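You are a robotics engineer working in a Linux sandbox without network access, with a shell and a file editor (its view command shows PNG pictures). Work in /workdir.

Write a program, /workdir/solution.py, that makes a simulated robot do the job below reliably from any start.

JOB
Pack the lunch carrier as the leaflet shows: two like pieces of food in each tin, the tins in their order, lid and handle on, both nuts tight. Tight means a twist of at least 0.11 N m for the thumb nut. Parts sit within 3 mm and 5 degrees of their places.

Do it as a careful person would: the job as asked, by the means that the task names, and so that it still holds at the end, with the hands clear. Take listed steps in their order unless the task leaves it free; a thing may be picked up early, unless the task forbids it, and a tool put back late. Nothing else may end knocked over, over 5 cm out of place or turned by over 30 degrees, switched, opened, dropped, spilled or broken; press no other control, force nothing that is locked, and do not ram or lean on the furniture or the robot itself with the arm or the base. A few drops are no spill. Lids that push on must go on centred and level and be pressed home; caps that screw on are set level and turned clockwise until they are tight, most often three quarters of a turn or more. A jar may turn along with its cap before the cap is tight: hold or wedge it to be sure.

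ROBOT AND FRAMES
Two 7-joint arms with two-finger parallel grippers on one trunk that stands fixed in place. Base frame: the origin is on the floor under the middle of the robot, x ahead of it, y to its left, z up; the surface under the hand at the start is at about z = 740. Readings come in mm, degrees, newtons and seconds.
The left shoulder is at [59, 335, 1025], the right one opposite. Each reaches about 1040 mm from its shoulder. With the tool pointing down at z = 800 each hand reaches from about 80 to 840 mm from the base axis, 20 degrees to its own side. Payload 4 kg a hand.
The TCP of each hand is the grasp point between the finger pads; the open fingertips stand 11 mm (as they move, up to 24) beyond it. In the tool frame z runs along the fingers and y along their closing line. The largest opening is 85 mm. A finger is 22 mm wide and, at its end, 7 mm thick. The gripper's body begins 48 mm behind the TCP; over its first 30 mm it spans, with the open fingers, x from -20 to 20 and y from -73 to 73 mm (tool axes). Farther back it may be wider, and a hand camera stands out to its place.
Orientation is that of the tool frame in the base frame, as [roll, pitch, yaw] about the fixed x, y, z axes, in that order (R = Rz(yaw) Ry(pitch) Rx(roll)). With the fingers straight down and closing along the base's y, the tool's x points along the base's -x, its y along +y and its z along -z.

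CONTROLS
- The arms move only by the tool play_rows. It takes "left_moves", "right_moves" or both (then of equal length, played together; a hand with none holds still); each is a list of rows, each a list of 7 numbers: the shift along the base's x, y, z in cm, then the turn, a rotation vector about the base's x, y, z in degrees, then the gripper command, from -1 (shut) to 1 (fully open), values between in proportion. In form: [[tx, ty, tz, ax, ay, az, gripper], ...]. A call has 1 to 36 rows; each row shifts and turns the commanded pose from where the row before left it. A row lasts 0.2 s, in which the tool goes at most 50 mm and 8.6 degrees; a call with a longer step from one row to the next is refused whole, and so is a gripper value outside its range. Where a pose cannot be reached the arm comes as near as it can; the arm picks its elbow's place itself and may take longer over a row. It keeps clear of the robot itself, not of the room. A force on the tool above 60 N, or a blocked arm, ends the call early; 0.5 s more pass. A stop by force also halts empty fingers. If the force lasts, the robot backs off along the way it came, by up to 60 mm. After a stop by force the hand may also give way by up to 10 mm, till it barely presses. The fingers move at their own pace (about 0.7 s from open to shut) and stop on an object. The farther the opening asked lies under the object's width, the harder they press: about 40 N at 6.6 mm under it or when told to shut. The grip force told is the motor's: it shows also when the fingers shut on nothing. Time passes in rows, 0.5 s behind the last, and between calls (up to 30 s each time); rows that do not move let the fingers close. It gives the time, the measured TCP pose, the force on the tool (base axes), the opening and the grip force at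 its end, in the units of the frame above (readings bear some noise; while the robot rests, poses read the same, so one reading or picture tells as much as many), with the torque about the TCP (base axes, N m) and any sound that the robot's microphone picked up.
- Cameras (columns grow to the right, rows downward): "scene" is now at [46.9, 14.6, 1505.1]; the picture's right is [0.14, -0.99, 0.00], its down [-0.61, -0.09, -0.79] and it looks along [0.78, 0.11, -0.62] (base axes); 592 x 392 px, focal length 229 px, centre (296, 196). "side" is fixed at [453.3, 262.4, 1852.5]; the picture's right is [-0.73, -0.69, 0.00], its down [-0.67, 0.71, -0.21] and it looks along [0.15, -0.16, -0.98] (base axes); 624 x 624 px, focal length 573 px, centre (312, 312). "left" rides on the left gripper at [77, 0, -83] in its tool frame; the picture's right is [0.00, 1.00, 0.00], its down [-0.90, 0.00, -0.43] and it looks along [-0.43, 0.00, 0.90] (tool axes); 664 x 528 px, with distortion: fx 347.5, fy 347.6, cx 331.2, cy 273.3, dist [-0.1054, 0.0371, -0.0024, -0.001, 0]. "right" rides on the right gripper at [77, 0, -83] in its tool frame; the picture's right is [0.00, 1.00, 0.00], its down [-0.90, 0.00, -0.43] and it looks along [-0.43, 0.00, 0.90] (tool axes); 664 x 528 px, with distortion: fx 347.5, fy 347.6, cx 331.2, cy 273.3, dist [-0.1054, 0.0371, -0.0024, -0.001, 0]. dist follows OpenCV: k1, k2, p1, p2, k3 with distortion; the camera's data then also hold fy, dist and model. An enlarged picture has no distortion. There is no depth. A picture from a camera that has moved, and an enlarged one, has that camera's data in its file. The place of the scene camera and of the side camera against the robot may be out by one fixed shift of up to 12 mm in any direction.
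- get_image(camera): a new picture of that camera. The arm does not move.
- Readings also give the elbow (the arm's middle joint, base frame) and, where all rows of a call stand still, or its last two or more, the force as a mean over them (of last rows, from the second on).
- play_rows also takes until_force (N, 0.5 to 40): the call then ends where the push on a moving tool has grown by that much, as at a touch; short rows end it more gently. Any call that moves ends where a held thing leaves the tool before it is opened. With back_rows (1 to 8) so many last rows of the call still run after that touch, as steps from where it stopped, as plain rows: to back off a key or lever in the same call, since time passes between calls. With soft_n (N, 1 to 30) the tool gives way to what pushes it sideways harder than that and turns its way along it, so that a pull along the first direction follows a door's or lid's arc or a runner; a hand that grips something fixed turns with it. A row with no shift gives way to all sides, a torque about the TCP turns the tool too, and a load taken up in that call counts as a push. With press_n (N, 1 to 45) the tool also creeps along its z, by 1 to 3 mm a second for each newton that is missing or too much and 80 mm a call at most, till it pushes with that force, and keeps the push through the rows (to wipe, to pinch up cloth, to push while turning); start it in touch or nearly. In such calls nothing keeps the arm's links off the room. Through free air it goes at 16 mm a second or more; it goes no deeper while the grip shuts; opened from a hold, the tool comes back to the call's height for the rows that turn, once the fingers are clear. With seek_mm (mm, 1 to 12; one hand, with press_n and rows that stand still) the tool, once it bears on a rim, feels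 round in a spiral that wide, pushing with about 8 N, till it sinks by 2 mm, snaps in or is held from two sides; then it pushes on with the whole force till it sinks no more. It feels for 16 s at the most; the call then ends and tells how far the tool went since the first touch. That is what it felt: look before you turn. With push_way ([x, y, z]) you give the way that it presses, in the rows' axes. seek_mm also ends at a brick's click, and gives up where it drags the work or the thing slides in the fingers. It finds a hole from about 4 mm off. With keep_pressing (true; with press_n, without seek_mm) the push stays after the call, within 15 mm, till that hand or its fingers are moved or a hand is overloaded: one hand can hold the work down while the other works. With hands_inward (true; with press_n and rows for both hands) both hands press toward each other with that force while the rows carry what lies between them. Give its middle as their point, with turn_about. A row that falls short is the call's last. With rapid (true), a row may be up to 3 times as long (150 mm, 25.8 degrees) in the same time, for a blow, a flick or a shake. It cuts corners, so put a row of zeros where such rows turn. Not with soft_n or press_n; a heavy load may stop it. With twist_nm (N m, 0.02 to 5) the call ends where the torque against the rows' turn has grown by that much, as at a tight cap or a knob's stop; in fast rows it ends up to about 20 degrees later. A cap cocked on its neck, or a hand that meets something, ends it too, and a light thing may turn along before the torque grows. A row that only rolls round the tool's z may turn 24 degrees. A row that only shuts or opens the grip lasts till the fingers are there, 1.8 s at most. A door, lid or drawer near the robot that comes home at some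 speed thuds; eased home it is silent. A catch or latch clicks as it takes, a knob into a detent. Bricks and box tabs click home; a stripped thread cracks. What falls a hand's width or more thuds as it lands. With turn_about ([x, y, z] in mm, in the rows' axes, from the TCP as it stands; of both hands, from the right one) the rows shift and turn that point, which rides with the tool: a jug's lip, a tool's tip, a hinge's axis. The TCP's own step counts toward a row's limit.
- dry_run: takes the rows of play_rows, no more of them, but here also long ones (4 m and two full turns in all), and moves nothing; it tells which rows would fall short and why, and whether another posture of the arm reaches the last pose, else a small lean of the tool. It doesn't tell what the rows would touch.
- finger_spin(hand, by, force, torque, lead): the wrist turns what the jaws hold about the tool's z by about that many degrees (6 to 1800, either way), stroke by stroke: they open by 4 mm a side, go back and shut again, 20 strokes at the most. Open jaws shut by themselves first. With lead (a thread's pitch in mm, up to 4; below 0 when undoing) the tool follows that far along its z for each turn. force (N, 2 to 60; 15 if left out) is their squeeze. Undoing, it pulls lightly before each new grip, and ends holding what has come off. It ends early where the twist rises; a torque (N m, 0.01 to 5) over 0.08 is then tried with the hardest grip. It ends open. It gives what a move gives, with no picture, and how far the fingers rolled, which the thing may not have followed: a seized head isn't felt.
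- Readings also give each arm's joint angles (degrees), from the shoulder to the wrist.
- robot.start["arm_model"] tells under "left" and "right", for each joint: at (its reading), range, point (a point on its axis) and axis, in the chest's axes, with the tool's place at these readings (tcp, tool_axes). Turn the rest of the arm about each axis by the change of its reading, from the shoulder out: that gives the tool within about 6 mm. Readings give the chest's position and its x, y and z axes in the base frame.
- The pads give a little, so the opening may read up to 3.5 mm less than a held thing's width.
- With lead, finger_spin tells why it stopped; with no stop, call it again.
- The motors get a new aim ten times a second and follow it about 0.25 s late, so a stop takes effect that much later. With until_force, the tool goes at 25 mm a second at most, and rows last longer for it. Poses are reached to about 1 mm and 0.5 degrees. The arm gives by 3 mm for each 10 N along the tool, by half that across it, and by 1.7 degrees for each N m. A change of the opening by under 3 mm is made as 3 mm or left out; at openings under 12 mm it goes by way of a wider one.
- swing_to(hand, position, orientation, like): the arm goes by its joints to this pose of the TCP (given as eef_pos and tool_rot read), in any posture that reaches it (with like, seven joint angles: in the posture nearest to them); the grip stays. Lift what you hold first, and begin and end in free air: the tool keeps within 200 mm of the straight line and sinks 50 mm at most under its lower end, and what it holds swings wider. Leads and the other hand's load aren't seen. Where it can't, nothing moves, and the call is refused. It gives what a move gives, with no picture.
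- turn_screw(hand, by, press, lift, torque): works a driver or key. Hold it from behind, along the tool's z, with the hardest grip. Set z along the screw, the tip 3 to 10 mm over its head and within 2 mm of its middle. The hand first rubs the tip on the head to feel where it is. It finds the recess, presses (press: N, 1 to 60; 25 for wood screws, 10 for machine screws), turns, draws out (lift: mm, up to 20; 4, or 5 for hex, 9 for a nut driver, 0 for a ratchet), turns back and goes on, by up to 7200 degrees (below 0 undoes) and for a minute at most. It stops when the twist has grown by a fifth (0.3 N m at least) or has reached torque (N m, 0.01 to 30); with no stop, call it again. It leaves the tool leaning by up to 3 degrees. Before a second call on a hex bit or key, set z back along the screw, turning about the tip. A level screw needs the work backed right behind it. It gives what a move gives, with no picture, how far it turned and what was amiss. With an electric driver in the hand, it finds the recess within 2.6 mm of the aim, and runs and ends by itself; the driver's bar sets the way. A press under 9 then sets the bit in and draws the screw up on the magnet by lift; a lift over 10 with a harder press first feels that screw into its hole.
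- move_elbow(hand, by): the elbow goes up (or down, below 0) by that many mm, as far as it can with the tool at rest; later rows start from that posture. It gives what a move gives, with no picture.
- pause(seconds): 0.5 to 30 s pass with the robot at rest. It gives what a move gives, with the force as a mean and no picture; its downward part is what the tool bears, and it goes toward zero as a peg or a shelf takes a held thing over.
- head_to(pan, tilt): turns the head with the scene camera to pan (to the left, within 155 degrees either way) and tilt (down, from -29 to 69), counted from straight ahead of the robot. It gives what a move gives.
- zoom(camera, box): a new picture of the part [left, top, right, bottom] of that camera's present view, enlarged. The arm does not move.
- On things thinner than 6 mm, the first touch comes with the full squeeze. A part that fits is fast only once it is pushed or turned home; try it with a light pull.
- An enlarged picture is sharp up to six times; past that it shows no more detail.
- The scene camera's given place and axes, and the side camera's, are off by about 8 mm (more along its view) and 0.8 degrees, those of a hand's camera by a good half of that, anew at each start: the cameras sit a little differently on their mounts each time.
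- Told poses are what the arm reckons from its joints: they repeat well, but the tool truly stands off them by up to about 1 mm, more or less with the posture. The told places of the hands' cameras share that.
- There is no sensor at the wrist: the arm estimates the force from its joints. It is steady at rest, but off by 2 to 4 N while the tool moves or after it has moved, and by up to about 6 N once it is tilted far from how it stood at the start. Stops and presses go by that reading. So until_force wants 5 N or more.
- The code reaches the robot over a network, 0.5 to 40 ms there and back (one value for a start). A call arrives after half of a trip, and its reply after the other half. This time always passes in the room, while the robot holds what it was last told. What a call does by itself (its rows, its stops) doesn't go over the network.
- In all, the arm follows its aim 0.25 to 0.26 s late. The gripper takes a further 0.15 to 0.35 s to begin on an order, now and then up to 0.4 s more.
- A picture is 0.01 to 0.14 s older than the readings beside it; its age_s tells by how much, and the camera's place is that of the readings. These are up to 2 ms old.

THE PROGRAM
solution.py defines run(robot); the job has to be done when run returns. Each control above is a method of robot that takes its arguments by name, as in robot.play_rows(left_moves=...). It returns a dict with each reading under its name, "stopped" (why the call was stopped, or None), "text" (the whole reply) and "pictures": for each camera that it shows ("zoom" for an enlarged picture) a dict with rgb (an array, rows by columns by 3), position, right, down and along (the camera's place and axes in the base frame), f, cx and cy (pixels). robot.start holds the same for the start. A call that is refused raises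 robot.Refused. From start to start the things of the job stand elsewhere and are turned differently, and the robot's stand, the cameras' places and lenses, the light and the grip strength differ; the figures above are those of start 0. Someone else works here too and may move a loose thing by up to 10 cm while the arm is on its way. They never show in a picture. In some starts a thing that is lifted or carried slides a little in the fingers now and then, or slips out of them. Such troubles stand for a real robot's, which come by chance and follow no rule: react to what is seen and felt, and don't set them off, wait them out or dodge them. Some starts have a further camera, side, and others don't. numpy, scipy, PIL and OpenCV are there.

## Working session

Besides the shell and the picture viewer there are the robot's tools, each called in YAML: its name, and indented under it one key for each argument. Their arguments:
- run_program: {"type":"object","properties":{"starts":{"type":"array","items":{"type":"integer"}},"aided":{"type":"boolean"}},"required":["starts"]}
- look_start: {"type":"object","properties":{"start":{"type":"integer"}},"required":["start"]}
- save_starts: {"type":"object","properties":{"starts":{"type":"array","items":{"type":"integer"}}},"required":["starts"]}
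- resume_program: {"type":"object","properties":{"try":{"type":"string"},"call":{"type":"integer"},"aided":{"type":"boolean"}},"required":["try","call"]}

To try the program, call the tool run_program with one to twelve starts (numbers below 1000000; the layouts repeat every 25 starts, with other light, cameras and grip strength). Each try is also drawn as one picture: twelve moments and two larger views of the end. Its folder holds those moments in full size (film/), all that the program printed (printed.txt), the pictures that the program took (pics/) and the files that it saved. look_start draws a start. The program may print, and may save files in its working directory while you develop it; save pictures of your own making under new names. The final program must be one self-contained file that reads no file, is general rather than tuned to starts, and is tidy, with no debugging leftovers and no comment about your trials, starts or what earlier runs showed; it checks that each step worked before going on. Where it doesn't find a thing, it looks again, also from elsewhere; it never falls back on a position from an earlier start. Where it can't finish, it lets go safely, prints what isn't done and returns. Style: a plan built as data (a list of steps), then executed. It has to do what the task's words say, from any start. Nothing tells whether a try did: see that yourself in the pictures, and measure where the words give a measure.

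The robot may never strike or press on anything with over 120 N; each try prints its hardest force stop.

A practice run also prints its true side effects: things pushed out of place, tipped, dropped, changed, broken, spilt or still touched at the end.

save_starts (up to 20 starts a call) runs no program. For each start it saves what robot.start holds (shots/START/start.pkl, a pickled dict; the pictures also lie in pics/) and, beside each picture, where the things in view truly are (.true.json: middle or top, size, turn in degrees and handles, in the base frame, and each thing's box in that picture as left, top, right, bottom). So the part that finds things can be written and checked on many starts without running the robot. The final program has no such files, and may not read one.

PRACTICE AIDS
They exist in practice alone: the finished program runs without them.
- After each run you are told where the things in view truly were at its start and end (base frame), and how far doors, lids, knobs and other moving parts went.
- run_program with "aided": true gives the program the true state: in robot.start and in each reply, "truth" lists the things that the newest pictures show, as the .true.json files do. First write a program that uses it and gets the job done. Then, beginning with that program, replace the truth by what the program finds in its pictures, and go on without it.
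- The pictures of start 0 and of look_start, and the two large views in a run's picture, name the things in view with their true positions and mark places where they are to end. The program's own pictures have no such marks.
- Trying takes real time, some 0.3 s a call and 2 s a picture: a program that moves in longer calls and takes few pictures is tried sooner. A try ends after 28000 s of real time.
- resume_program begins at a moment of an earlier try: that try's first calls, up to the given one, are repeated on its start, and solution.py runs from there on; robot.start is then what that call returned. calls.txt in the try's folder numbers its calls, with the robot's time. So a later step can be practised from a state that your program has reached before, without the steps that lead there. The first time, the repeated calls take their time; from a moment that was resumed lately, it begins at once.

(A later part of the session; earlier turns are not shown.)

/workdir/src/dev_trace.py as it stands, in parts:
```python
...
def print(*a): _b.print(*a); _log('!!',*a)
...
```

```bash
cd /workdir && awk '/== tighten the second nut #471/,/== tighten the second nut #940/' runs/022_start3/log.txt | sed -E 's/ +/ /g' | cut -c1-200 | sed -n '1,30p;200,260p'
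```

```text
== tighten the second nut #471 t762.8 cpu37
 #472 l 765.9 n12 [ 621. 190.9 1020.6] [180. 0. 108.4] [-2. 0. 0.] Tz 0.14 g 33.6 0.1 j7 -90.8 
 follow shape v1 q0.79 [618.7 199.1 739.7] y68.3 t0.0 d[0. 0.1 0.4][ 0. -0. -0.] | err [-0.3 -0.9 -0.3] yaw -0.7 ttilt 0
 #474 l 769.9 n17 [591.4 129.7 937. ] [-179.9 0.2 28.4] [-1.3 2. 0.9] Tz 0.18 g 33.6 0.0 j7 -15.9 
 gauge nut_sh v1 q0.88 [591.8 130.1 880.9] y68.3 t0.0 d[ 0.9 -0.5 0.2][ 0. 0. -0.] | err [-0.2 0.1 -0.1] yaw 9.3 ttilt 0
 gauge shape v1 q0.73 [618.9 199.8 739.7] y68.3 t0.0 d[-0.2 -0.7 0. ][ 0. 0. -1.] | err [-0.1 -0.2 -0.3] yaw -0.7 ttilt 0
 #476 l 772.1 n5 [591.9 129.6 938.4] [180. -0.1 108.3] [ 0.5 0.6 -0.2] Tz 0.12 g 33.6 0.1 j7 -90.4 
 gauge nut_sh v2 q0.90 [592.1 130.1 881.4] y68.3 t0.0 d[ 0.2 -0.2 0.5][ 0. 0. -0.] | err [0.1 0.1 0.4] yaw 9.3 ttilt 0
 gauge shape v2 q0.72 [618.9 199.6 739.9] y68.4 t0.0 d[-0.3 0.1 0.2][0. 0. 0.1] | err [-0.1 -0.4 -0.1] yaw -0.6 ttilt 0
 #478 l 774.4 n8 [592.2 130.5 908.9] [180. -0.1 108.2] [0.6 0. 1.2] Tz 0.23 g 33.6 0.0 j7 -89.0 {'until_force': 7} 
 #479 l 776.5 n2 [591.9 130.4 908.9] [180. -0.1 108.2] [ 0.6 -0.1 1.1] Tz 0.23 g 24.8 20.9 j7 -89.0 
 #480 l 779.0 n10 [592.4 130.2 908.7] [179.9 -0.3 28.6] [4.1 0.3 1.8] Tz 0.09 g 24.8 21.1 j7 -13.4 
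 #481 l 780.4 n2 [592.4 130.2 908.7] [-179.9 0.2 28.6] [1.1 0.5 2.2] Tz 0.07 g 33.2 0.1 j7 -13.6 
 gauge nut_sh v1 q0.81 [592.4 130.2 881.6] y68.3 t0.0 d[ 0.2 -0.3 0.2][ 0. 0. -0.] | err [0.4 0.2 0.6] yaw 89.3 ttilt 0
 gauge shape v1 q0.74 [618.7 199.4 739.7] y68.2 t0.0 d[-0.4 0.4 -0.2][-0. -0. -0.2] | err [-0.3 -0.6 -0.3] yaw -0.8 ttilt 0
 #483 l 782.5 n5 [591.6 130.4 908.8] [179.8 -0.1 108.2] [0. 1.3 0.7] Tz 0.07 g 33.2 0.0 j7 -88.2 
 gauge nut_sh v2 q0.86 [592.1 130.1 881.1] y68.3 t0.0 d[-0.3 0.3 -0.5][ 0. 0. -0.] | err [0.1 0.1 0.1] yaw 89.3 ttilt 0
 gauge shape v2 q0.69 [619. 199.2 740.2] y68.3 t0.0 d[ 0.2 -0.6 0.5][0. 0. 0.1] | err [-0. -0.8 0.2] yaw -0.7 ttilt 0
 #485 l 784.6 n2 [591.9 130.5 908.9] [179.9 0. 108.1] [-0.1 1.2 0.8] Tz 0.09 g 24.8 21.3 j7 -88.2 
 #486 l 787.1 n10 [592.4 130.2 909. ] [-180. -0.2 28.3] [2.9 2.1 0.3] Tz 0.13 g 24.8 20.7 j7 -12.3 
 #487 l 788.5 n2 [592. 129.2 908.4] [-180. -0.2 28.3] [ 0.1 1.8 -0.3] Tz 0.13 g 32.8 0.0 j7 -12.3 
 gauge nut_sh v1 q0.81 [592.4 130. 881.2] y68.3 t0.0 d[ 0. -0.4 0.1][ 0. 0. -0.] | err [ 0.4 -0. 1.2] yaw -11.7 ttilt 0
 gauge shape v1 q0.69 [619. 199.1 739.7] y68.0 t0.0 d[-0.1 0.3 -0.5][ 0. -0. -0.3] | err [ 0. -0.9 -0.3] yaw -1.0 ttilt 0
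 #489 l 790.6 n5 [592.1 129.6 908.1] [-179.9 -0.1 108.3] [-0.1 1.9 -0.2] Tz 0.22 g 32.8 0.0 j7 -88.2 
 gauge nut_sh v2 q0.84 [592. 129.8 880.7] y68.3 t0.0 d[-0.3 0.3 -0.5][ 0. 0. -0.] | err [-0. -0.2 0.7] yaw -11.7 ttilt 0
 gauge shape v2 q0.66 [619.1 198.8 740.1] y68.5 t0.0 d[ 0.1 -0.5 0.4][ 0. -0. 0.4] | err [ 0.1 -1.2 0.1] yaw -0.5 ttilt 0
 #491 l 792.7 n2 [592. 130.1 909.3] [-179.8 0. 108.1] [-0.4 0. 2. ] Tz 0.2 g 23.2 19.9 j7 -88.0 
 #492 l 795.2 n10 [592.4 129.9 909.1] [180. 0. 28.4] [ 0.6 -0.8 6.2] Tz 0.12 g 23.2 19.6 j7 -11.7 
 #493 l 796.8 n2 [592.3 129.9 909. ] [-179.9 0. 28.2] [-0.1 1.1 2.1] Tz 0.13 g 33.6 0.0 j7 -11.5 
 gauge nut_sh v1 q0.82 [592.3 129.9 881. ] y68.3 t0.0 d[ 0.3 -0.3 0.3][ 0. 0. -0.] | err [ 0.3 -0.1 1. ] yaw 63.3 ttilt 0
 gauge nut_sh v1 q0.81 [593.2 128.9 876.5] y68.3 t0.0 d[ 0.2 -0.3 0.1][ 0. 0. -0.] | err [ 0.2 -0.1 0.5] yaw 41.3 ttilt 0
 gauge shape v1 q0.75 [619.2 198.3 739.8] y68.5 t0.0 d[-0.4 0.4 -0.4][-0. -0. -0.3] | err [ 0.2 -0.7 -0.2] yaw -0.5 ttilt 0
 #625 l 975.5 n5 [592.9 128.8 903.8] [179.9 -0.2 108.7] [-0.5 0.9 0.9] Tz -0.06 g 33.2 0.0 j7 -86.6 
 gauge nut_sh v2 q0.84 [592.8 128.7 876.1] y68.3 t0.0 d[-0.3 0.3 -0.4][ 0. 0. -0.] | err [-0.2 -0.3 0.1] yaw 41.3 ttilt 0
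 gauge shape v2 q0.69 [619.3 198.2 740.1] y68.9 t0.0 d[ 0.3 -0.4 0.4][0. 0. 0.4] | err [ 0.3 -0.8 0.1] yaw -0.1 ttilt 0
 #627 l 977.7 n2 [592.7 128.9 903.8] [179.9 -0.2 108.7] [-0.8 1. 1. ] Tz -0.09 g 24.8 20.6 j7 -86.5 
 #628 l 980.3 n10 [593.1 129.2 903.4] [-179.8 0.2 28.7] [0.6 0.8 0.5] Tz 0.11 g 24.4 20.6 j7 -9.7 
 #629 l 981.6 n2 [593.1 129.2 903.4] [-179.8 0.2 28.7] [0.4 1.2 0.6] Tz 0.13 g 33.6 0.0 j7 -9.7 
 gauge nut_sh v1 q0.81 [593.1 129.3 876.2] y68.3 t0.0 d[ 0.7 -0.1 0.1][ 0. 0. -0.] | err [0.1 0.3 0.2] yaw -59.7 ttilt 0
 gauge shape v1 q0.74 [619.1 198.7 739.7] y68.5 t0.0 d[-0.3 0.4 -0.4][-0. -0. -0.4] | err [ 0.1 -0.3 -0.3] yaw -0.5 ttilt 0
 #631 l 983.8 n5 [592.5 129.1 903.5] [179.9 -0.1 108.6] [-1.2 2.2 -0.2] Tz 0.24 g 33.6 0.0 j7 -86.8 
 gauge nut_sh v2 q0.85 [592.8 129.2 875.8] y68.3 t0.0 d[-0.3 0.3 -0.4][ 0. 0. -0.] | err [-0.2 0.2 -0.2] yaw -59.7 ttilt 0
 gauge shape v2 q0.67 [619.3 198.7 740.1] y69.0 t0.0 d[ 0.3 -0.4 0.4][0. 0. 0.5] | err [ 0.3 -0.3 0.1] yaw 0.0 ttilt 0
 #633 l 986.1 n2 [592.6 129.1 903.7] [179.9 -0.1 108.5] [-1.3 2.3 -0.1] Tz 0.23 g 23.2 20.5 j7 -86.7 
 #634 l 988.6 n10 [592.8 129.1 903.5] [179.9 0. 28.7] [-0.6 1.1 2.8] Tz 0.1 g 23.2 20.5 j7 -9.0 
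 #635 l 989.9 n2 [592.6 129. 902.4] [180. 0. 28.9] [-1.1 1.4 0.4] Tz 0.15 g 33.6 0.0 j7 -9.1 
 gauge nut_sh v1 q0.80 [593.2 128.9 876.1] y68.3 t0.0 d[-0. -0.5 0.3][ 0. 0. -0.] | err [ 0.2 -0.1 1.1] yaw 17.3 ttilt 0
 gauge shape v1 q0.74 [619.2 198.4 739.9] y68.5 t0.0 d[-0.3 0.4 -0.2][-0. -0. -0.5] | err [ 0.2 -0.6 -0.1] yaw -0.5 ttilt 0
 #637 l 992.1 n5 [593.1 128.9 903.7] [179.9 -0.1 108.8] [-0.8 1.4 -0.1] Tz -0.03 g 33.6 0.0 j7 -86.8 
 gauge nut_sh v2 q0.84 [592.9 128.9 875.7] y68.3 t0.0 d[-0.2 0.3 -0.4][ 0. 0. -0.] | err [-0.1 -0.1 0.7] yaw 17.3 ttilt 0
 gauge shape v2 q0.69 [619.4 198.4 740.2] y69.0 t0.0 d[ 0.2 -0.4 0.3][0. 0. 0.5] | err [ 0.4 -0.6 0.2] yaw -0.0 ttilt 0
 #639 l 994.2 n2 [592.9 128.9 903.7] [-180. -0.1 108.8] [-3.4 1.4 0.3] Tz -0.02 g 24.4 20.8 j7 -86.8 
 #640 l 996.7 n10 [593.2 128.8 903.4] [-179.9 0.2 28.9] [ 0.1 1.1 -0.3] Tz -0.01 g 24.4 20.2 j7 -10.5 
 #641 l 998.0 n2 [593.2 128.9 903.4] [-179.9 0.2 28.9] [ 0.1 1.2 -0.4] Tz 0.0 g 33.2 0.0 j7 -10.5 
 gauge nut_sh v1 q0.79 [593.4 129.1 875.9] y68.3 t0.0 d[ 0.4 -0.4 0.2][ 0. 0. -0.] | err [0.4 0.1 0.9] yaw -81.7 ttilt 0
 gauge shape v1 q0.73 [619.3 198.5 739.8] y68.6 t0.0 d[-0.3 0.5 -0.3][-0. -0. -0.4] | err [-0.7 -0.5 -0.2] yaw -0.4 ttilt 0
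 #643 l 1000.3 n5 [592.8 129. 903.2] [179.8 0. 108.4] [-0.3 0.4 0.3] Tz 0.0 g 33.2 0.1 j7 -86.7 
 gauge nut_sh v2 q0.84 [592.9 128.8 875.3] y68.3 t0.0 d[-0.4 0.4 -0.5][-0. 0. -0.] | err [-0.1 -0.2 0.3] yaw -81.7 ttilt 0
 gauge shape v2 q0.68 [619.3 198.4 740.1] y69.1 t0.0 d[ 0.4 -0.4 0.3][0. 0. 0.6] | err [-0.7 -0.6 0.1] yaw 0.1 ttilt 0
 #645 l 1001.5 n3 [593.2 128.5 902.4] [-179.8 0.2 78.9] [-0.7 1. 0.8] Tz 0.18 g 33.2 0.1 j7 -62.9 
 #646 l 1007.2 n2 [593.1 129.6 902. ] [-179.9 0.2 79. ] [-1. 1.2 0.4] Tz 0.22 g 23.6 6.0 j7 -62.8 
 #647 l 1008.6 n4 [593.2 129.2 902.1] [180. -0.4 59.2] [-1.8 3.6 -1. ] Tz 0.28 g 23.6 5.9 j7 -44.8 
 #648 l 1009.9 n2 [593.3 128.2 903.2] [180. -0.4 59.2] [-0.5 1.4 -1. ] Tz 0.28 g 33.2 0.0 j7 -44.9 
 gauge nut_sh v1 q0.84 [593.1 128.9 875.5] y68.3 t0.0 d[ 0.2 -0.1 0.2][ 0. 0. -0.] | err [ 0.1 -0.1 0.5] yaw -60.7 ttilt 0
 gauge shape v1 q0.85 [619.1 198.3 739.1] y69.7 t0.0 d[-0.4 0.3 -1. ][-0. -0. 0.6] | err [-0.9 -0.7 -0.9] yaw 0.7 ttilt 0
 #650 l 1011.6 n4 [592.5 128.9 903. ] [179.9 0. 109.7] [0.4 0.6 0.1] Tz 0.29 g 33.2 0.0 j7 -91.5 
 gauge nut_sh v2 q0.86 [592.8 128.7 875.2] y68.3 t0.0 d[-0.3 0.1 -0.4][-0. 0. -0.] | err [-0.2 -0.3 0.2] yaw -60.7 ttilt 0
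 gauge shape v2 q0.69 [619.1 198.3 739. ] y69.8 t0.0 d[ 0.3 -0.1 -0. ][-0. 0. 0.1] | err [-0.9 -0.7 -1. ] yaw 0.8 ttilt 0
 #652 l 1013.8 n2 [592.7 128.9 903.2] [180. 0. 109.6] [0.3 0.7 0.1] Tz 0.29 g 23.2 20.2 j7 -91.5 
 #653 l 1016.4 n10 [592.8 128.9 902.9] [179.9 0. 29.9] [-1. 0.7 3.4] Tz 0.06 g 23.2 21.2 j7 -16.3 
 #654 l 1017.5 n2 [592.8 128.8 902.3] [179.9 0. 29.9] [-1.2 0.6 1.1] Tz 0.05 g 33.6 0.1 j7 -16.3 
 gauge nut_sh v1 q0.77 [593.2 128.9 875.5] y68.3 t0.0 d[ 0.3 -0.3 0.3][ 0. 0. -0.] | err [ 0.2 -0.1 0.5] yaw 15.3 ttilt 0
 gauge shape v1 q0.71 [619.1 198.3 739.9] y70.1 t0.0 d[-0.3 -1. 0.8][ 0. -0. -0.6] | err [-0.9 -0.7 -0.1] yaw 1.1 ttilt 0
 #656 l 1019.6 n6 [592.9 128.3 902.4] [-179.9 0.1 110.2] [0.3 1.4 0.1] Tz -0.14 g 33.6 0.1 j7 -91.6 
 gauge nut_sh v2 q0.82 [592.9 128.8 875.1] y68.3 t0.0 d[-0.2 0.2 -0.4][ 0. 0. -0.] | err [-0.1 -0.2 0.1] yaw 15.3 ttilt 0
 gauge shape v2 q0.66 [619.3 198.2 740.5] y69.3 t0.0 d[ 0.3 -0.4 0.6][ 0. -0. -0.8] | err [-0.7 -0.8 0.5] yaw 0.3 ttilt 0
 #658 l 1020.9 n3 [593.3 129.1 902.9] [-179.9 0.1 79.3] [1.5 1.6 0.2] Tz 0.07 g 33.6 0.0 j7 -68.1 
 #659 l 1022.9 n2 [593.1 129.3 903. ] [-179.9 0.1 79.3] [1.5 1.3 0.1] Tz 0.07 g 23.2 19.6 j7 -68.0 
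 #660 l 1024.2 n4 [593.4 129.2 902.9] [180. 0.1 59.5] [-0.5 2.5 0.6] Tz 0.04 g 23.2 20.5 j7 -50.4 
 #661 l 1025.5 n2 [593.5 128.3 902.9] [180. 0.1 59.5] [0.2 0.7 0.2] Tz 0.06 g 33.6 0.1 j7 -50.5 
 gauge nut_sh v1 q0.62 [593.1 128.7 875.3] y68.3 t0.0 d[ 0. -0.2 0.2][ 0. 0. -0.] | err [0.1 0.7 0.3] yaw 30.3 ttilt 0
 gauge shape v1 q0.82 [619.1 198.2 739.4] y69.1 t0.0 d[-0.1 0.4 -1. ][-0. 0. -0.3] | err [-0.9 -0.8 -0.6] yaw 0.1 ttilt 0
 #663 l 1027.2 n4 [592.4 128.8 902.4] [179.7 0. 109. ] [-0.9 1.2 -0.4] Tz 0.1 g 33.6 0.0 j7 -94.0 
 gauge nut_sh v2 q0.76 [592.9 128.6 875.1] y68.3 t0.0 d[-0.1 0.1 -0.3][ 0. 0. -0.] | err [-0.1 0.6 0.1] yaw 30.3 ttilt 0
 gauge shape v2 q0.66 [619.1 198.2 739.2] y68.9 t0.0 d[ 0.1 -0.2 -0.3][-0. 0. -0.2] | err [-0.9 -0.8 -0.8] yaw -0.1 ttilt 0
 #665 l 1029.4 n2 [592.5 129.2 902.6] [179.7 0. 109. ] [-0.7 1.2 -0.4] Tz 0.09 g 23.2 21.2 j7 -94.0 
 #666 l 1032.1 n11 [592.5 128.3 902.2] [-179.7 -0.2 28.9] [-0.2 3.9 0.2] Tz 0.4 g 24.8 21.7 j7 -20.8 
 #667 l 1033.5 n2 [592.6 127.5 902.5] [-179.7 -0.1 28.9] [0.7 1.7 0.3] Tz 0.24 g 32.8 0.1 j7 -20.8 
 gauge nut_sh v1 q0.78 [593.1 128.5 875.4] y68.3 t0.0 d[-0.1 -0.2 0.4][ 0. 0. -0.] | err [0.1 0.5 0.4] yaw -89.7 ttilt 0
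 gauge shape v1 q0.70 [619.1 197.7 739.9] y69.1 t0.0 d[-0.4 -1.1 0.8][ 0. -0. -0.8] | err [-0.9 -1.3 -0.1] yaw 0.1 ttilt 0
 #669 l 1035.6 n6 [593.2 128.5 902.9] [179.8 -0.2 109.1] [-2.5 0.2 1.2] Tz 0.16 g 32.8 0.0 j7 -92.5 
```

```bash
cd /workdir && cat dev/off.py && cat > dev/scr.py <<'EOF'
import sys,pickle,numpy as np
def load(run):
    f=open(f'/workdir/runs/{run}/replies.pkl','rb'); R=[]
    while True:
        try: R.append(pickle.load(f))
        except EOFError: return R
def wrap(a,p=360): return (a+p/2)%p-p/2
if __name__=='__main__':
    R=load(sys.argv[1]); a,b=int(sys.argv[2]),int(sys.argv[3])
    last=None; pend=None; tot=0
    for n,name,k,o in R:
        if not a<=n<=b: continue
        if name=='play_rows':
            m=k.get('left_moves') or k.get('right_moves'); sw=sum(r[5] for r in m)
            if o['left_finger_gap']<27 and abs(sw)>5:
                pend=[n,round(sw),o['left_torque'][2],o['left_finger_gap'],o['left_finger_force'],o['left_force'],o['stopped']]
            elif pend and len(pend)==7: pend.append(o['left_torque'][2])
        if name=='get_image':
            T={}
            for t in o.get('truth') or []: T.setdefault(t['name'],[]).append(t)
            nuts=T.get('thumb nut',[]); tcp=np.array(o['left_eef_pos'])
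            if not nuts: continue
            nut=min(nuts,key=lambda t:np.linalg.norm(np.array(t['centre'])-tcp))
            car=(T.get('carrier handle') or T.get('carrier frame'))[0]
            cur=(nut['yaw'],car['yaw'])
            if pend and last:
                d=wrap(cur[0]-last[0]); c=wrap(cur[1]-last[1],180); tot+=d-c
                print(f"#{pend[0]} sw{pend[1]} nut{d:.0f} car{c:.0f} tot{tot:.0f} z{nut['centre'][2]:.0f} Tz{pend[2]:.2f}>{pend[7]:.2f} g{pend[3]}/{pend[4]:.0f} F{np.round(pend[5]).astype(int)}",pend[6] or '')
                pend=None
            last=cur
EOF
python3 dev/scr.py 022_start3 306 452; echo; python3 dev/scr.py 022_start3 471 800
```

```text
"""offline access to recorded runs"""
import sys, os, glob, pickle, json, time
src=''.join(open(f).read() for f in sorted(glob.glob('/workdir/src/p[0-9]_*.py')))
exec(compile(src,'sol','exec'))
np.set_printoptions(precision=2,suppress=True,linewidth=220)
class Run:
    def __init__(s,d):
        s.d=d if d.startswith('/') else '/workdir/runs/'+d; s.rep={}; s.read={}
        f=open(s.d+'/replies.pkl','rb'); last=None
        while True:
            try: n,name,k,o=pickle.load(f)
            except Exception: break
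            if 'left_eef_pos' in o: last=o
            s.rep[n]=(name,k,o); s.read[n]=last
        s.link=type('L',(),{})(); s.arms={h:Arm(s.link,h) for h in('left','right')}
        fs=sorted((f for f in glob.glob(s.d+'/pics/*.png') if not os.path.basename(f).startswith('000')),key=lambda f:int(os.path.basename(f).split('_')[0])); s.file=dict(zip([n for n in s.rep if n and s.rep[n][2]['pictures']],fs))
        s.start=int(s.d.split('start')[-1])
    def pics(s,h=None): return [n for n,(name,k,o) in s.rep.items() if name=='get_image' and k['camera'] in ((h,) if h else ('left','right'))]
    def reply(s,n):
        name,k,o=s.rep[n]; o=dict(o); o['pictures']={c:dict(p,rgb=cv2.imread(s.file[n])[...,::-1].copy()) for c,p in o['pictures'].items()} if n else {}
        return o
    def arm(s,n): return s.arms[s.rep[n][1]['camera']]
    def snap(s,n):
        s.link.readings=s.read[n]; s.link.call=lambda *a,**k: s.reply(n); return s.arm(n).snap()
    def view(s,n): return s.arm(n).view(s.snap(n))
    def calibrate(s,count={'left':6,'right':4}):
        for h in count: s.arms[h].calibrate([s.snap(n) for n in s.pics(h)[:count[h]]])
    def layout(s):
        out={}
        for f in glob.glob(f'/workdir/shots/{s.start%25}/pics/*.true.json'):
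            for t in json.load(open(f))['things']: out[t['name'],tuple(t['centre'])]=t
        return list(out.values())
def draw(view,items,zoom=1,crop=None):
    im=view.rgb[...,::-1].copy(); im[view.clear==0]=im[view.clear==0]*0.7+(50,0,0)
    im=cv2.resize(im,None,fx=zoom,fy=zoom,interpolation=cv2.INTER_CUBIC)
    for shape,T,*c in items:
        e=shape(view.eye(T)); uv=view.project(carried(T,e[:,:3]))
        for a in uv[view.shows(uv)]: cv2.circle(im,tuple(np.round(((a+.5)*zoom-.5)*8).astype(int)),8,c[0] if c else (0,255,0),-1,cv2.LINE_AA,3)
    if crop is not None:
        u,v=((view.project(np.array(crop[0],float))+.5)*zoom).astype(int); w=crop[1]; im=cv2.copyMakeBorder(im,w,w,w,w,cv2.BORDER_CONSTANT)[v:v+2*w,u:u+2*w]
    return im
def tile(ims,cols,out='/workdir/dev/m1.png'):
    ims=list(ims)
    while len(ims)%cols: ims.append(np.zeros_like(ims[0]))
    cv2.imwrite(out,np.vstack([np.hstack(ims[i:i+cols]) for i in range(0,len(ims),cols)]))
def show(T): return f'{place_of(T)} yaw {yaw_of(T):.1f} tilt {tilt_of(T):.1f}'
Traceback (most recent call last):
  File "/workdir/dev/scr.py", line 21, in <module>
    nuts=T.get('thumb nut',[]); tcp=np.array(o['left_eef_pos'])
                                             ~^^^^^^^^^^^^^^^^
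KeyError: 'left_eef_pos'
Traceback (most recent call last):
  File "/workdir/dev/scr.py", line 21, in <module>
    nuts=T.get('thumb nut',[]); tcp=np.array(o['left_eef_pos'])
                                             ~^^^^^^^^^^^^^^^^
KeyError: 'left_eef_pos'
```

```bash
cd /workdir && sed -i "s/tcp=np.array(o\['left_eef_pos'\])/pass/; s/^        if name=='play_rows':/        if 'left_eef_pos' in o: tcp=np.array(o['left_eef_pos'])\n        if name=='play_rows':/" dev/scr.py && python3 dev/scr.py 022_start3 306 452; echo; python3 dev/scr.py 022_start3 471 800
```

```text
Traceback (most recent call last):
  File "/workdir/dev/scr.py", line 24, in <module>
    nut=min(nuts,key=lambda t:np.linalg.norm(np.array(t['centre'])-tcp))
  File "/workdir/dev/scr.py", line 24, in <lambda>
    nut=min(nuts,key=lambda t:np.linalg.norm(np.array(t['centre'])-tcp))
                                                                   ^^^
NameError: name 'tcp' is not defined
Traceback (most recent call last):
  File "/workdir/dev/scr.py", line 24, in <module>
    nut=min(nuts,key=lambda t:np.linalg.norm(np.array(t['centre'])-tcp))
  File "/workdir/dev/scr.py", line 24, in <lambda>
    nut=min(nuts,key=lambda t:np.linalg.norm(np.array(t['centre'])-tcp))
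                                                                   ^^^
NameError: name 'tcp' is not defined
```

```bash
cd /workdir && sed -i "s/last=None; pend=None; tot=0/last=None; pend=None; tot=0; tcp=np.zeros(3)/" dev/scr.py && python3 dev/scr.py 022_start3 306 452; echo; python3 dev/scr.py 022_start3 471 800
```

```text
#315 sw-80 nut-86 car0 tot-86 z889 Tz0.25>0.29 g23.2/20 F[-1  1  1] 
#321 sw-80 nut-80 car0 tot-166 z888 Tz0.14>0.11 g24.4/21 F[-1  0  0] 
#327 sw-80 nut-81 car0 tot-247 z888 Tz0.12>0.13 g24.8/21 F[1 2 1] 
#334 sw-80 nut-79 car0 tot-326 z888 Tz0.16>0.17 g24.8/21 F[-2  1  0] 
#340 sw-80 nut-74 car0 tot-400 z888 Tz0.12>0.08 g23.2/20 F[-1  1  1] 
#346 sw-80 nut-81 car0 tot-481 z887 Tz0.27>0.25 g24.4/20 F[-1  0  1] 
#353 sw-80 nut-80 car0 tot-561 z887 Tz0.14>0.16 g24.8/21 F[1 2 0] 
#360 sw-80 nut-79 car0 tot-640 z887 Tz0.18>0.15 g24.8/21 F[-4  1  2] 
#367 sw-80 nut-75 car0 tot-715 z887 Tz0.07>0.10 g23.2/20 F[-1  2  0] 
#373 sw-80 nut-90 car0 tot-805 z887 Tz0.12>0.12 g23.2/19 F[-1  2  2] 
#379 sw-80 nut-81 car0 tot-886 z886 Tz0.31>0.33 g24.4/21 F[-2  0  0] 
#386 sw-80 nut-79 car0 tot-965 z886 Tz0.20>0.21 g24.8/21 F[0 1 1] 
#392 sw-80 nut-80 car0 tot-1045 z886 Tz0.27>0.21 g24.8/21 F[-2  0  2] 
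#398 sw-80 nut-77 car0 tot-1122 z886 Tz0.07>0.05 g23.2/21 F[-1  1  2] 
#404 sw-80 nut-81 car0 tot-1203 z885 Tz-0.04>-0.02 g24.0/21 F[ 0  1 -1] 
#411 sw-80 nut-81 car0 tot-1284 z885 Tz0.02>0.05 g24.8/21 F[0 1 2] 
#417 sw-80 nut-80 car0 tot-1364 z885 Tz0.22>0.22 g24.8/21 F[1 2 3] 
#424 sw-80 nut-72 car0 tot-1436 z885 Tz0.11>0.08 g23.2/19 F[ 0 -1  1] 
#431 sw-80 nut-90 car0 tot-1526 z885 Tz0.22>0.21 g23.2/19 F[-1  0  2] 
#437 sw-81 nut-82 car0 tot-1608 z884 Tz-0.01>-0.04 g24.0/20 F[-1  0  2] 
#443 sw-80 nut-80 car0 tot-1688 z884 Tz0.24>0.24 g24.8/21 F[0 1 3] 
#449 sw-80 nut-79 car0 tot-1767 z884 Tz0.01>0.03 g24.8/21 F[0 1 0] 

#480 sw-80 nut-80 car0 tot-80 z889 Tz0.09>0.07 g24.8/21 F[4 0 2] 
#486 sw-80 nut-79 car0 tot-159 z888 Tz0.13>0.13 g24.8/21 F[3 2 0] 
#492 sw-80 nut-75 car0 tot-234 z888 Tz0.12>0.13 g23.2/20 F[ 1 -1  6] 
#499 sw-80 nut-89 car0 tot-323 z888 Tz0.20>0.19 g23.2/20 F[ 1 -1  0] 
#505 sw-79 nut-81 car0 tot-404 z888 Tz0.15>0.16 g24.4/20 F[0 1 3] 
#512 sw-80 nut-80 car0 tot-484 z887 Tz0.07>0.11 g24.8/21 F[-2  0  0] 
#518 sw-80 nut-79 car0 tot-563 z887 Tz0.00>0.08 g24.8/21 F[-1  2  4] 
#525 sw-80 nut-75 car0 tot-638 z887 Tz0.11>0.16 g23.2/20 F[0 0 3] 
#532 sw-80 nut-83 car0 tot-721 z887 Tz0.10>0.12 g24.0/20 F[-1  0  3] 
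#538 sw-79 nut-80 car0 tot-801 z887 Tz0.17>0.23 g24.8/21 F[-2  1  3] 
#544 sw-80 nut-79 car0 tot-880 z886 Tz0.04>0.04 g24.8/21 F[ 0 -3  2] 
#551 sw-80 nut-73 car0 tot-953 z886 Tz0.12>0.21 g23.2/20 F[0 1 3] 
#558 sw-80 nut-89 car0 tot-1042 z886 Tz-0.04>-0.06 g23.2/19 F[-2  1  0] 
#565 sw-80 nut-82 car0 tot-1124 z886 Tz0.30>0.27 g24.4/21 F[1 1 4] 
#572 sw-80 nut-80 car0 tot-1204 z885 Tz-0.02>0.00 g24.8/20 F[0 2 1] 
#578 sw-79 nut-79 car0 tot-1283 z885 Tz0.14>0.14 g24.8/22 F[0 0 3] 
#585 sw-80 nut-74 car0 tot-1357 z885 Tz0.26>0.29 g23.2/20 F[0 0 1] 
#591 sw-79 nut-80 car0 tot-1437 z885 Tz0.02>0.06 g24.4/21 F[0 1 0] 
#597 sw-80 nut-80 car0 tot-1517 z885 Tz0.14>0.18 g24.8/21 F[-1  0  3] 
#604 sw-80 nut-78 car0 tot-1595 z884 Tz0.24>0.25 g24.4/21 F[2 1 2] 
#610 sw-79 nut-78 car0 tot-1673 z884 Tz0.25>0.26 g23.2/21 F[0 0 3] 
#616 sw-79 nut-79 car0 tot-1752 z884 Tz0.14>0.17 g24.4/21 F[1 1 0] 
#622 sw-80 nut-80 car0 tot-1832 z884 Tz0.05>0.07 g24.8/21 F[0 2 0] 
#628 sw-80 nut-79 car0 tot-1911 z884 Tz0.11>0.13 g24.4/21 F[1 1 0] 
#634 sw-79 nut-77 car0 tot-1988 z883 Tz0.10>0.15 g23.2/20 F[-1  1  3] 
#640 sw-80 nut-81 car0 tot-2069 z883 Tz-0.01>0.00 g24.4/20 F[0 1 0] 
#647 sw-20 nut-21 car0 tot-2090 z883 Tz0.28>0.28 g23.6/6 F[-2  4 -1] 
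#653 sw-80 nut-76 car0 tot-2166 z883 Tz0.06>0.05 g23.2/21 F[-1  1  3] 
#660 sw-20 nut-15 car0 tot-2181 z883 Tz0.04>0.06 g23.2/20 F[0 2 1] 
#666 sw-80 nut-60 car0 tot-2241 z883 Tz0.40>0.24 g24.8/22 F[0 4 0] 
#673 sw-20 nut0 car0 tot-2241 z883 Tz0.11>0.14 g24.8/21 F[0 1 0] 
#680 sw-80 nut0 car0 tot-2241 z883 Tz0.28>0.17 g24.8/21 F[-1  2  0] 
#687 sw-20 nut1 car0 tot-2240 z883 Tz-0.04>0.10 g24.4/20 F[1 1 2] 
#694 sw-20 nut1 car0 tot-2239 z883 Tz-0.06>0.02 g24.4/21 F[-4  1  1] 
#700 sw-80 nut-6 car0 tot-2245 z883 Tz0.22>0.27 g24.8/21 F[-1  1  3] 
#707 sw-20 nut1 car0 tot-2244 z883 Tz0.18>0.26 g24.8/21 F[0 0 3] 
#714 sw-20 nut0 car0 tot-2244 z883 Tz0.27>0.30 g24.8/22 F[0 1 2] 
#721 sw-80 nut-2 car0 tot-2246 z883 Tz0.24>0.33 g24.8/20 F[-1  1  1] 
#728 sw-20 nut-1 car0 tot-2247 z883 Tz0.19>0.10 g24.8/21 F[3 4 0] 
#734 sw-80 nut-2 car0 tot-2249 z883 Tz0.21>0.13 g24.4/20 F[1 0 0] 
#741 sw-20 nut0 car0 tot-2249 z883 Tz0.13>0.19 g24.8/22 F[0 2 3] 
#747 sw-80 nut-2 car0 tot-2251 z883 Tz0.25>0.18 g24.4/20 F[0 1 1] 
#754 sw-20 nut-1 car0 tot-2252 z883 Tz0.15>0.11 g24.8/22 F[1 2 2] 
#761 sw-20 nut-1 car0 tot-2253 z883 Tz0.19>0.15 g24.8/22 F[-1  1  1] 
#768 sw-20 nut0 car0 tot-2253 z883 Tz0.06>0.08 g24.8/22 F[0 3 0] 
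#774 sw-81 nut-2 car0 tot-2255 z883 Tz0.08>0.00 g24.4/20 F[ 1  1 -1] 
#781 sw-20 nut0 car0 tot-2255 z883 Tz0.15>0.12 g24.8/21 F[0 2 2] 
#787 sw-80 nut-1 car-1 tot-2255 z883 Tz0.14>-0.03 g24.0/19 F[-1  2  0] 
#794 sw-20 nut0 car0 tot-2255 z883 Tz0.24>0.18 g24.8/22 F[-1  3  1] 
```

```bash
cd /workdir && grep -l twist_nm runs/*/calls.txt runs/*/log.txt runs/*/printed.txt 2>/dev/null; ls runs | tr '\n' ' '; grep -h -i "twist\|torque" runs/*/printed.txt runs/0[01]*/log.txt 2>/dev/null | sed -E 's/ +/ /g' | cut -c1-260 | head -30; grep -m3 ' g 4\.[0-9]* ' runs/022_start*/log.txt | sed -E 's/ +/ /g' | cut -c1-150
```

```text
003_start0 004_start0 005_start0 006_start0 007_start0 007_start4 007_start6 008_start0 008_start10 008_start15 008_start23 008_start6 009_start0 010_start0 011_start0 012_start0 013_start0 014_start0 015_start0 016_start0 017_start0 018_start0 019_start0 020_start26 020_start28 020_start30 020_start32 020_start34 020_start36 020_start38 020_start40 020_start42 020_start44 021_start0 021_start12 021_start19 021_start3 022_start0 022_start12 022_start19 022_start3 left_torque: [-0.45, -0.01, -0.07]
right_torque: [-0.05, 0.08, -0.05]
left_torque: [0.01, 0.0, 0.04]
right_torque: [0.01, 0.02, 0.01]
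spin l -> [632.5, 243.4, 908.8] [179.8, 0.7, 9.4] F [0.82, 0.07, 0.09] T [-0.14, -0.01, -0.01] gap 36.3 0.1 J [8.7, 43.3, 0.8, 67.6, -1.0, 69.7, -17.1] t 223.6 the twist at the wrist rose to the torque asked for ['fingers rolled: 87.0', 'strokes: 4', 'stopped:
spin l -> [633.9, 242.5, 909.7] [179.8, 1.0, 6.1] F [-0.24, -0.45, -1.43] T [-0.06, 0.06, 0.06] gap 35.1 0.0 J [8.3, 43.7, 0.0, 66.8, -0.5, 70.4, -14.2] t 235.5 the twist at the wrist rose to the torque asked for ['fingers rolled: 2.0', 'strokes: 2', 'stopped:
3 [631.0, 243.0, 888.0] 136.0 [880.0, 896.0] T -0.08 -0.04 F [-0.4, 0.5, -0.4] 23.0 16.3 [-180.0, -0.2, 112.8] 215.1 stopped in row 3 (left hand): the torque grew by the amount asked; the commanded pose is n 0
runs/022_start0/log.txt: #31 l 66.5 n2 [531.1 291.1 776.7] [-180. 0.2 -75. ] [-0.3 1.7 -0.8] Tz -0.09 g 4.3 37.4 j7 35.3 
runs/022_start0/log.txt: #32 l 67.8 n4 [530.7 291.1 801.5] [179.8 0.2 -74.9] [-0.2 0.2 -2.9] Tz -0.05 g 4.3 37.1 j7 37.1 
runs/022_start0/log.txt: #34 l 72.0 n17 [675.9 102. 940.6] [-179.5 0.5 -90.3] [ 0.8 0.1 -1.8] Tz 0.01 g 4.3 37.2 j7 55.7 
runs/022_start12/log.txt: #31 l 66.7 n2 [668.1 392.6 776.8] [-180. -0.4 88.3] [-1.5 -0.6 -0.3] Tz 0.17 g 4.3 20.0 j7 -87.1 
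runs/022_start12/log.txt: #32 l 68.0 n4 [668.1 392.4 801.6] [-179.8 -0.4 88.3] [-0.7 -0.9 -1.3] Tz -0.13 g 4.3 20.3 j7 -86.8 
runs/022_start12/log.txt: #34 l 73.7 n25 [660.1 282.2 942.7] [179.8 0. -15. ] [ 0.2 -0.8 -2.3] Tz 0.12 g 4.3 20.6 j7 -1.4 
runs/022_start19/log.txt: #39 l 86.2 n2 [511.4 425.4 776.2] [180. 0. 93.4] [-0.4 -0.2 -0.1] Tz 0.13 g 4.4 40.9 j7 -67.5 
runs/022_start19/log.txt: #40 l 87.5 n4 [511.8 425.2 800.6] [-179.8 0. 93.4] [ 0.3 -0.4 -0.9] Tz -0.08 g 4.4 41.4 j7 -68.4 
runs/022_start19/log.txt: #42 l 93.0 n24 [683.1 158.7 939.5] [179.5 -0.3 -1.9] [-0.6 -0.4 -2.5] Tz 0.04 g 4.4 40.6 j7 -14.0 
runs/022_start3/log.txt: #31 l 66.9 n2 [521.8 433.1 775.8] [-179.8 -7.6 94. ] [0.8 0. 2.5] Tz 0.25 g 4.8 19.1 j7 -98.5 
runs/022_start3/log.txt: #32 l 68.3 n4 [521.8 433.1 800.6] [-179.8 -7.7 94. ] [ 0.1 -0.3 -2.2] Tz 0.03 g 4.8 19.8 j7 -97.5 
runs/022_start3/log.txt: #34 l 73.5 n23 [748.3 119. 939.3] [-179.6 -7.9 11.1] [-0.5 -0.1 -1.1] Tz 0.28 g 4.8 19.5 j7 -34.2 
```

```bash
cd /workdir && python3 dev/scr.py 022_start19 475 790 | tail -32; python3 - <<'EOF'
import sys; sys.path.insert(0,'dev')
from scr import *
R=load('022_start3')
for n,name,k,o in R:
    if n==662:
        for t in o['truth']:
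            if 'nut' in t['name'] or 'handle' in t['name']: print(t)
EOF
```

```text
#574 sw-80 nut-80 car0 tot-1192 z886 Tz0.05>0.07 g24.9/25 F[-1  1 -2] 
#580 sw-80 nut-72 car0 tot-1264 z885 Tz-0.03>-0.01 g23.1/21 F[0 1 0] 
#587 sw-80 nut-81 car0 tot-1345 z885 Tz-0.02>0.03 g24.0/24 F[1 4 0] 
#594 sw-80 nut-80 car0 tot-1425 z885 Tz0.05>0.14 g24.9/29 F[-1 -5  1] 
#601 sw-80 nut-79 car0 tot-1504 z885 Tz0.02>0.13 g24.9/29 F[-4  1  0] 
#607 sw-80 nut-76 car0 tot-1580 z884 Tz-0.09>0.04 g23.1/19 F[ 2  3 -1] 
#613 sw-80 nut-81 car0 tot-1661 z884 Tz0.12>-0.09 g24.0/25 F[0 1 3] 
#619 sw-80 nut-80 car0 tot-1741 z884 Tz0.19>0.15 g24.9/28 F[-1  0  2] 
#625 sw-80 nut-80 car0 tot-1821 z884 Tz0.00>0.04 g24.9/26 F[-2  1  3] 
#631 sw-80 nut-73 car0 tot-1894 z884 Tz0.03>0.05 g23.1/21 F[-2  1 -1] 
#637 sw-80 nut-82 car0 tot-1976 z883 Tz0.06>0.19 g24.0/24 F[2 1 1] 
#643 sw-80 nut-80 car0 tot-2056 z883 Tz-0.14>-0.14 g24.9/29 F[1 0 0] 
#650 sw-80 nut-80 car0 tot-2136 z883 Tz-0.01>-0.11 g24.9/25 F[ 0  2 -1] 
#657 sw-20 nut-20 car0 tot-2156 z883 Tz0.00>-0.03 g24.9/28 F[-1  0  2] 
#663 sw-80 nut-76 car0 tot-2232 z883 Tz0.12>0.02 g24.9/26 F[0 1 2] 
#670 sw-20 nut-1 car0 tot-2233 z883 Tz-0.15>-0.15 g24.4/23 F[ 0 -1 -1] 
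#677 sw-20 nut-3 car0 tot-2236 z883 Tz0.05>0.09 g24.4/24 F[-1  0  2] 
#684 sw-20 nut-2 car0 tot-2238 z883 Tz-0.02>-0.04 g24.9/26 F[-3 -2  0] 
#690 sw-81 nut-4 car0 tot-2242 z883 Tz0.21>-0.01 g24.4/24 F[ 1  0 -2] 
#697 sw-20 nut-1 car0 tot-2243 z883 Tz0.28>0.22 g24.9/25 F[-1  2  1] 
#704 sw-80 nut-3 car-1 tot-2245 z883 Tz0.23>0.01 g24.0/22 F[ 1  0 -1] 
#711 sw-20 nut-1 car0 tot-2246 z883 Tz0.06>-0.04 g24.9/26 F[-1 -1  1] 
#717 sw-80 nut-3 car0 tot-2249 z883 Tz0.16>0.03 g23.5/21 F[1 0 0] 
#724 sw-20 nut-1 car0 tot-2250 z883 Tz0.13>0.02 g24.9/26 F[0 1 1] 
#738 sw-20 nut-1 car0 tot-2251 z883 Tz0.03>-0.13 g24.9/25 F[-1  0  0] 
#745 sw-80 nut-2 car0 tot-2253 z883 Tz0.09>-0.04 g23.1/20 F[-1  0 -2] 
#752 sw-20 nut-1 car0 tot-2254 z883 Tz0.26>0.16 g24.9/24 F[ 0 -1  1] 
#759 sw-80 nut-1 car0 tot-2255 z883 Tz0.13>0.19 g23.1/21 F[-2  3 -1] 
#766 sw-20 nut-1 car0 tot-2256 z883 Tz0.16>-0.04 g24.4/23 F[0 1 0] 
#772 sw-80 nut-2 car0 tot-2258 z883 Tz-0.15>-0.26 g23.5/20 F[0 0 1] 
#779 sw-20 nut-2 car-2 tot-2258 z883 Tz0.21>0.13 g24.4/25 F[3 0 1] 
#786 sw-20 nut-1 car0 tot-2259 z883 Tz0.21>0.01 g24.4/24 F[ 3  3 -1] 
{'name': 'carrier handle', 'centre': [619.0, 197.0, 902.0], 'size': [175.0, 30.0, 62.0], 'yaw': -111.0, 'tilt': 0, 'foot_top_z': [871.0, 934.0]}
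{'name': 'thumb nut', 'centre': [646.0, 269.0, 884.0], 'size': [25.0, 25.0, 16.0], 'yaw': 80.0, 'tilt': 0, 'foot_top_z': [876.0, 892.0]}
{'name': 'thumb nut', 'centre': [593.0, 128.0, 883.0], 'size': [25.0, 25.0, 16.0], 'yaw': 38.0, 'tilt': 0, 'foot_top_z': [875.0, 891.0]}
```

```bash
cd /workdir && for r in 016 017 018 019; do echo "--- $r"; wc -l runs/${r}_start0/printed.txt; done; tail -12 runs/017_start0/printed.txt | sed -E 's/ +/ /g' | cut -c1-330; echo; tail -22 runs/019_start0/printed.txt | sed -E 's/ +/ /g' | cut -c1-200; ls dev
```

```text
--- 016
0 runs/016_start0/printed.txt
--- 017
0 runs/017_start0/printed.txt
--- 018
0 runs/018_start0/printed.txt
--- 019
0 runs/019_start0/printed.txt

ba.py
base.py
cal8_0.json
cal8_10.json
cal8_15.json
cal8_23.json
cal8_6.json
cal_0_left_cam.json
cal_0_left_tcp.json
cal_4_left_cam.json
cal_4_left_tcp.json
cal_6_left_cam.json
cal_6_left_tcp.json
f0.png
f1.png
f2.png
f2.py
f3.png
f3.py
f4.png
fing.json
fit_fing.py
fit_tin.py
fp.pkl
h0.png
h1.png
h2.png
h3.png
h4.png
jo.py
l0.png
l1.png
l2.png
l3.png
l4.png
leaves.png
lg.sh
m1.png
m2.png
m3.png
mont.py
off.py
res.pkl
scenes0.png
scenes1.png
scenes2.png
scr.py
stack.py
summ.py
summ.txt
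t0.png
t1.png
t1.py
t10.py
t2.png
t2.py
t3.png
t3.py
t3b.py
t4.png
t4.py
t5.png
t5.py
t6.png
t6.py
t7.png
t7.py
t8.png
t8.py
t9.py
```

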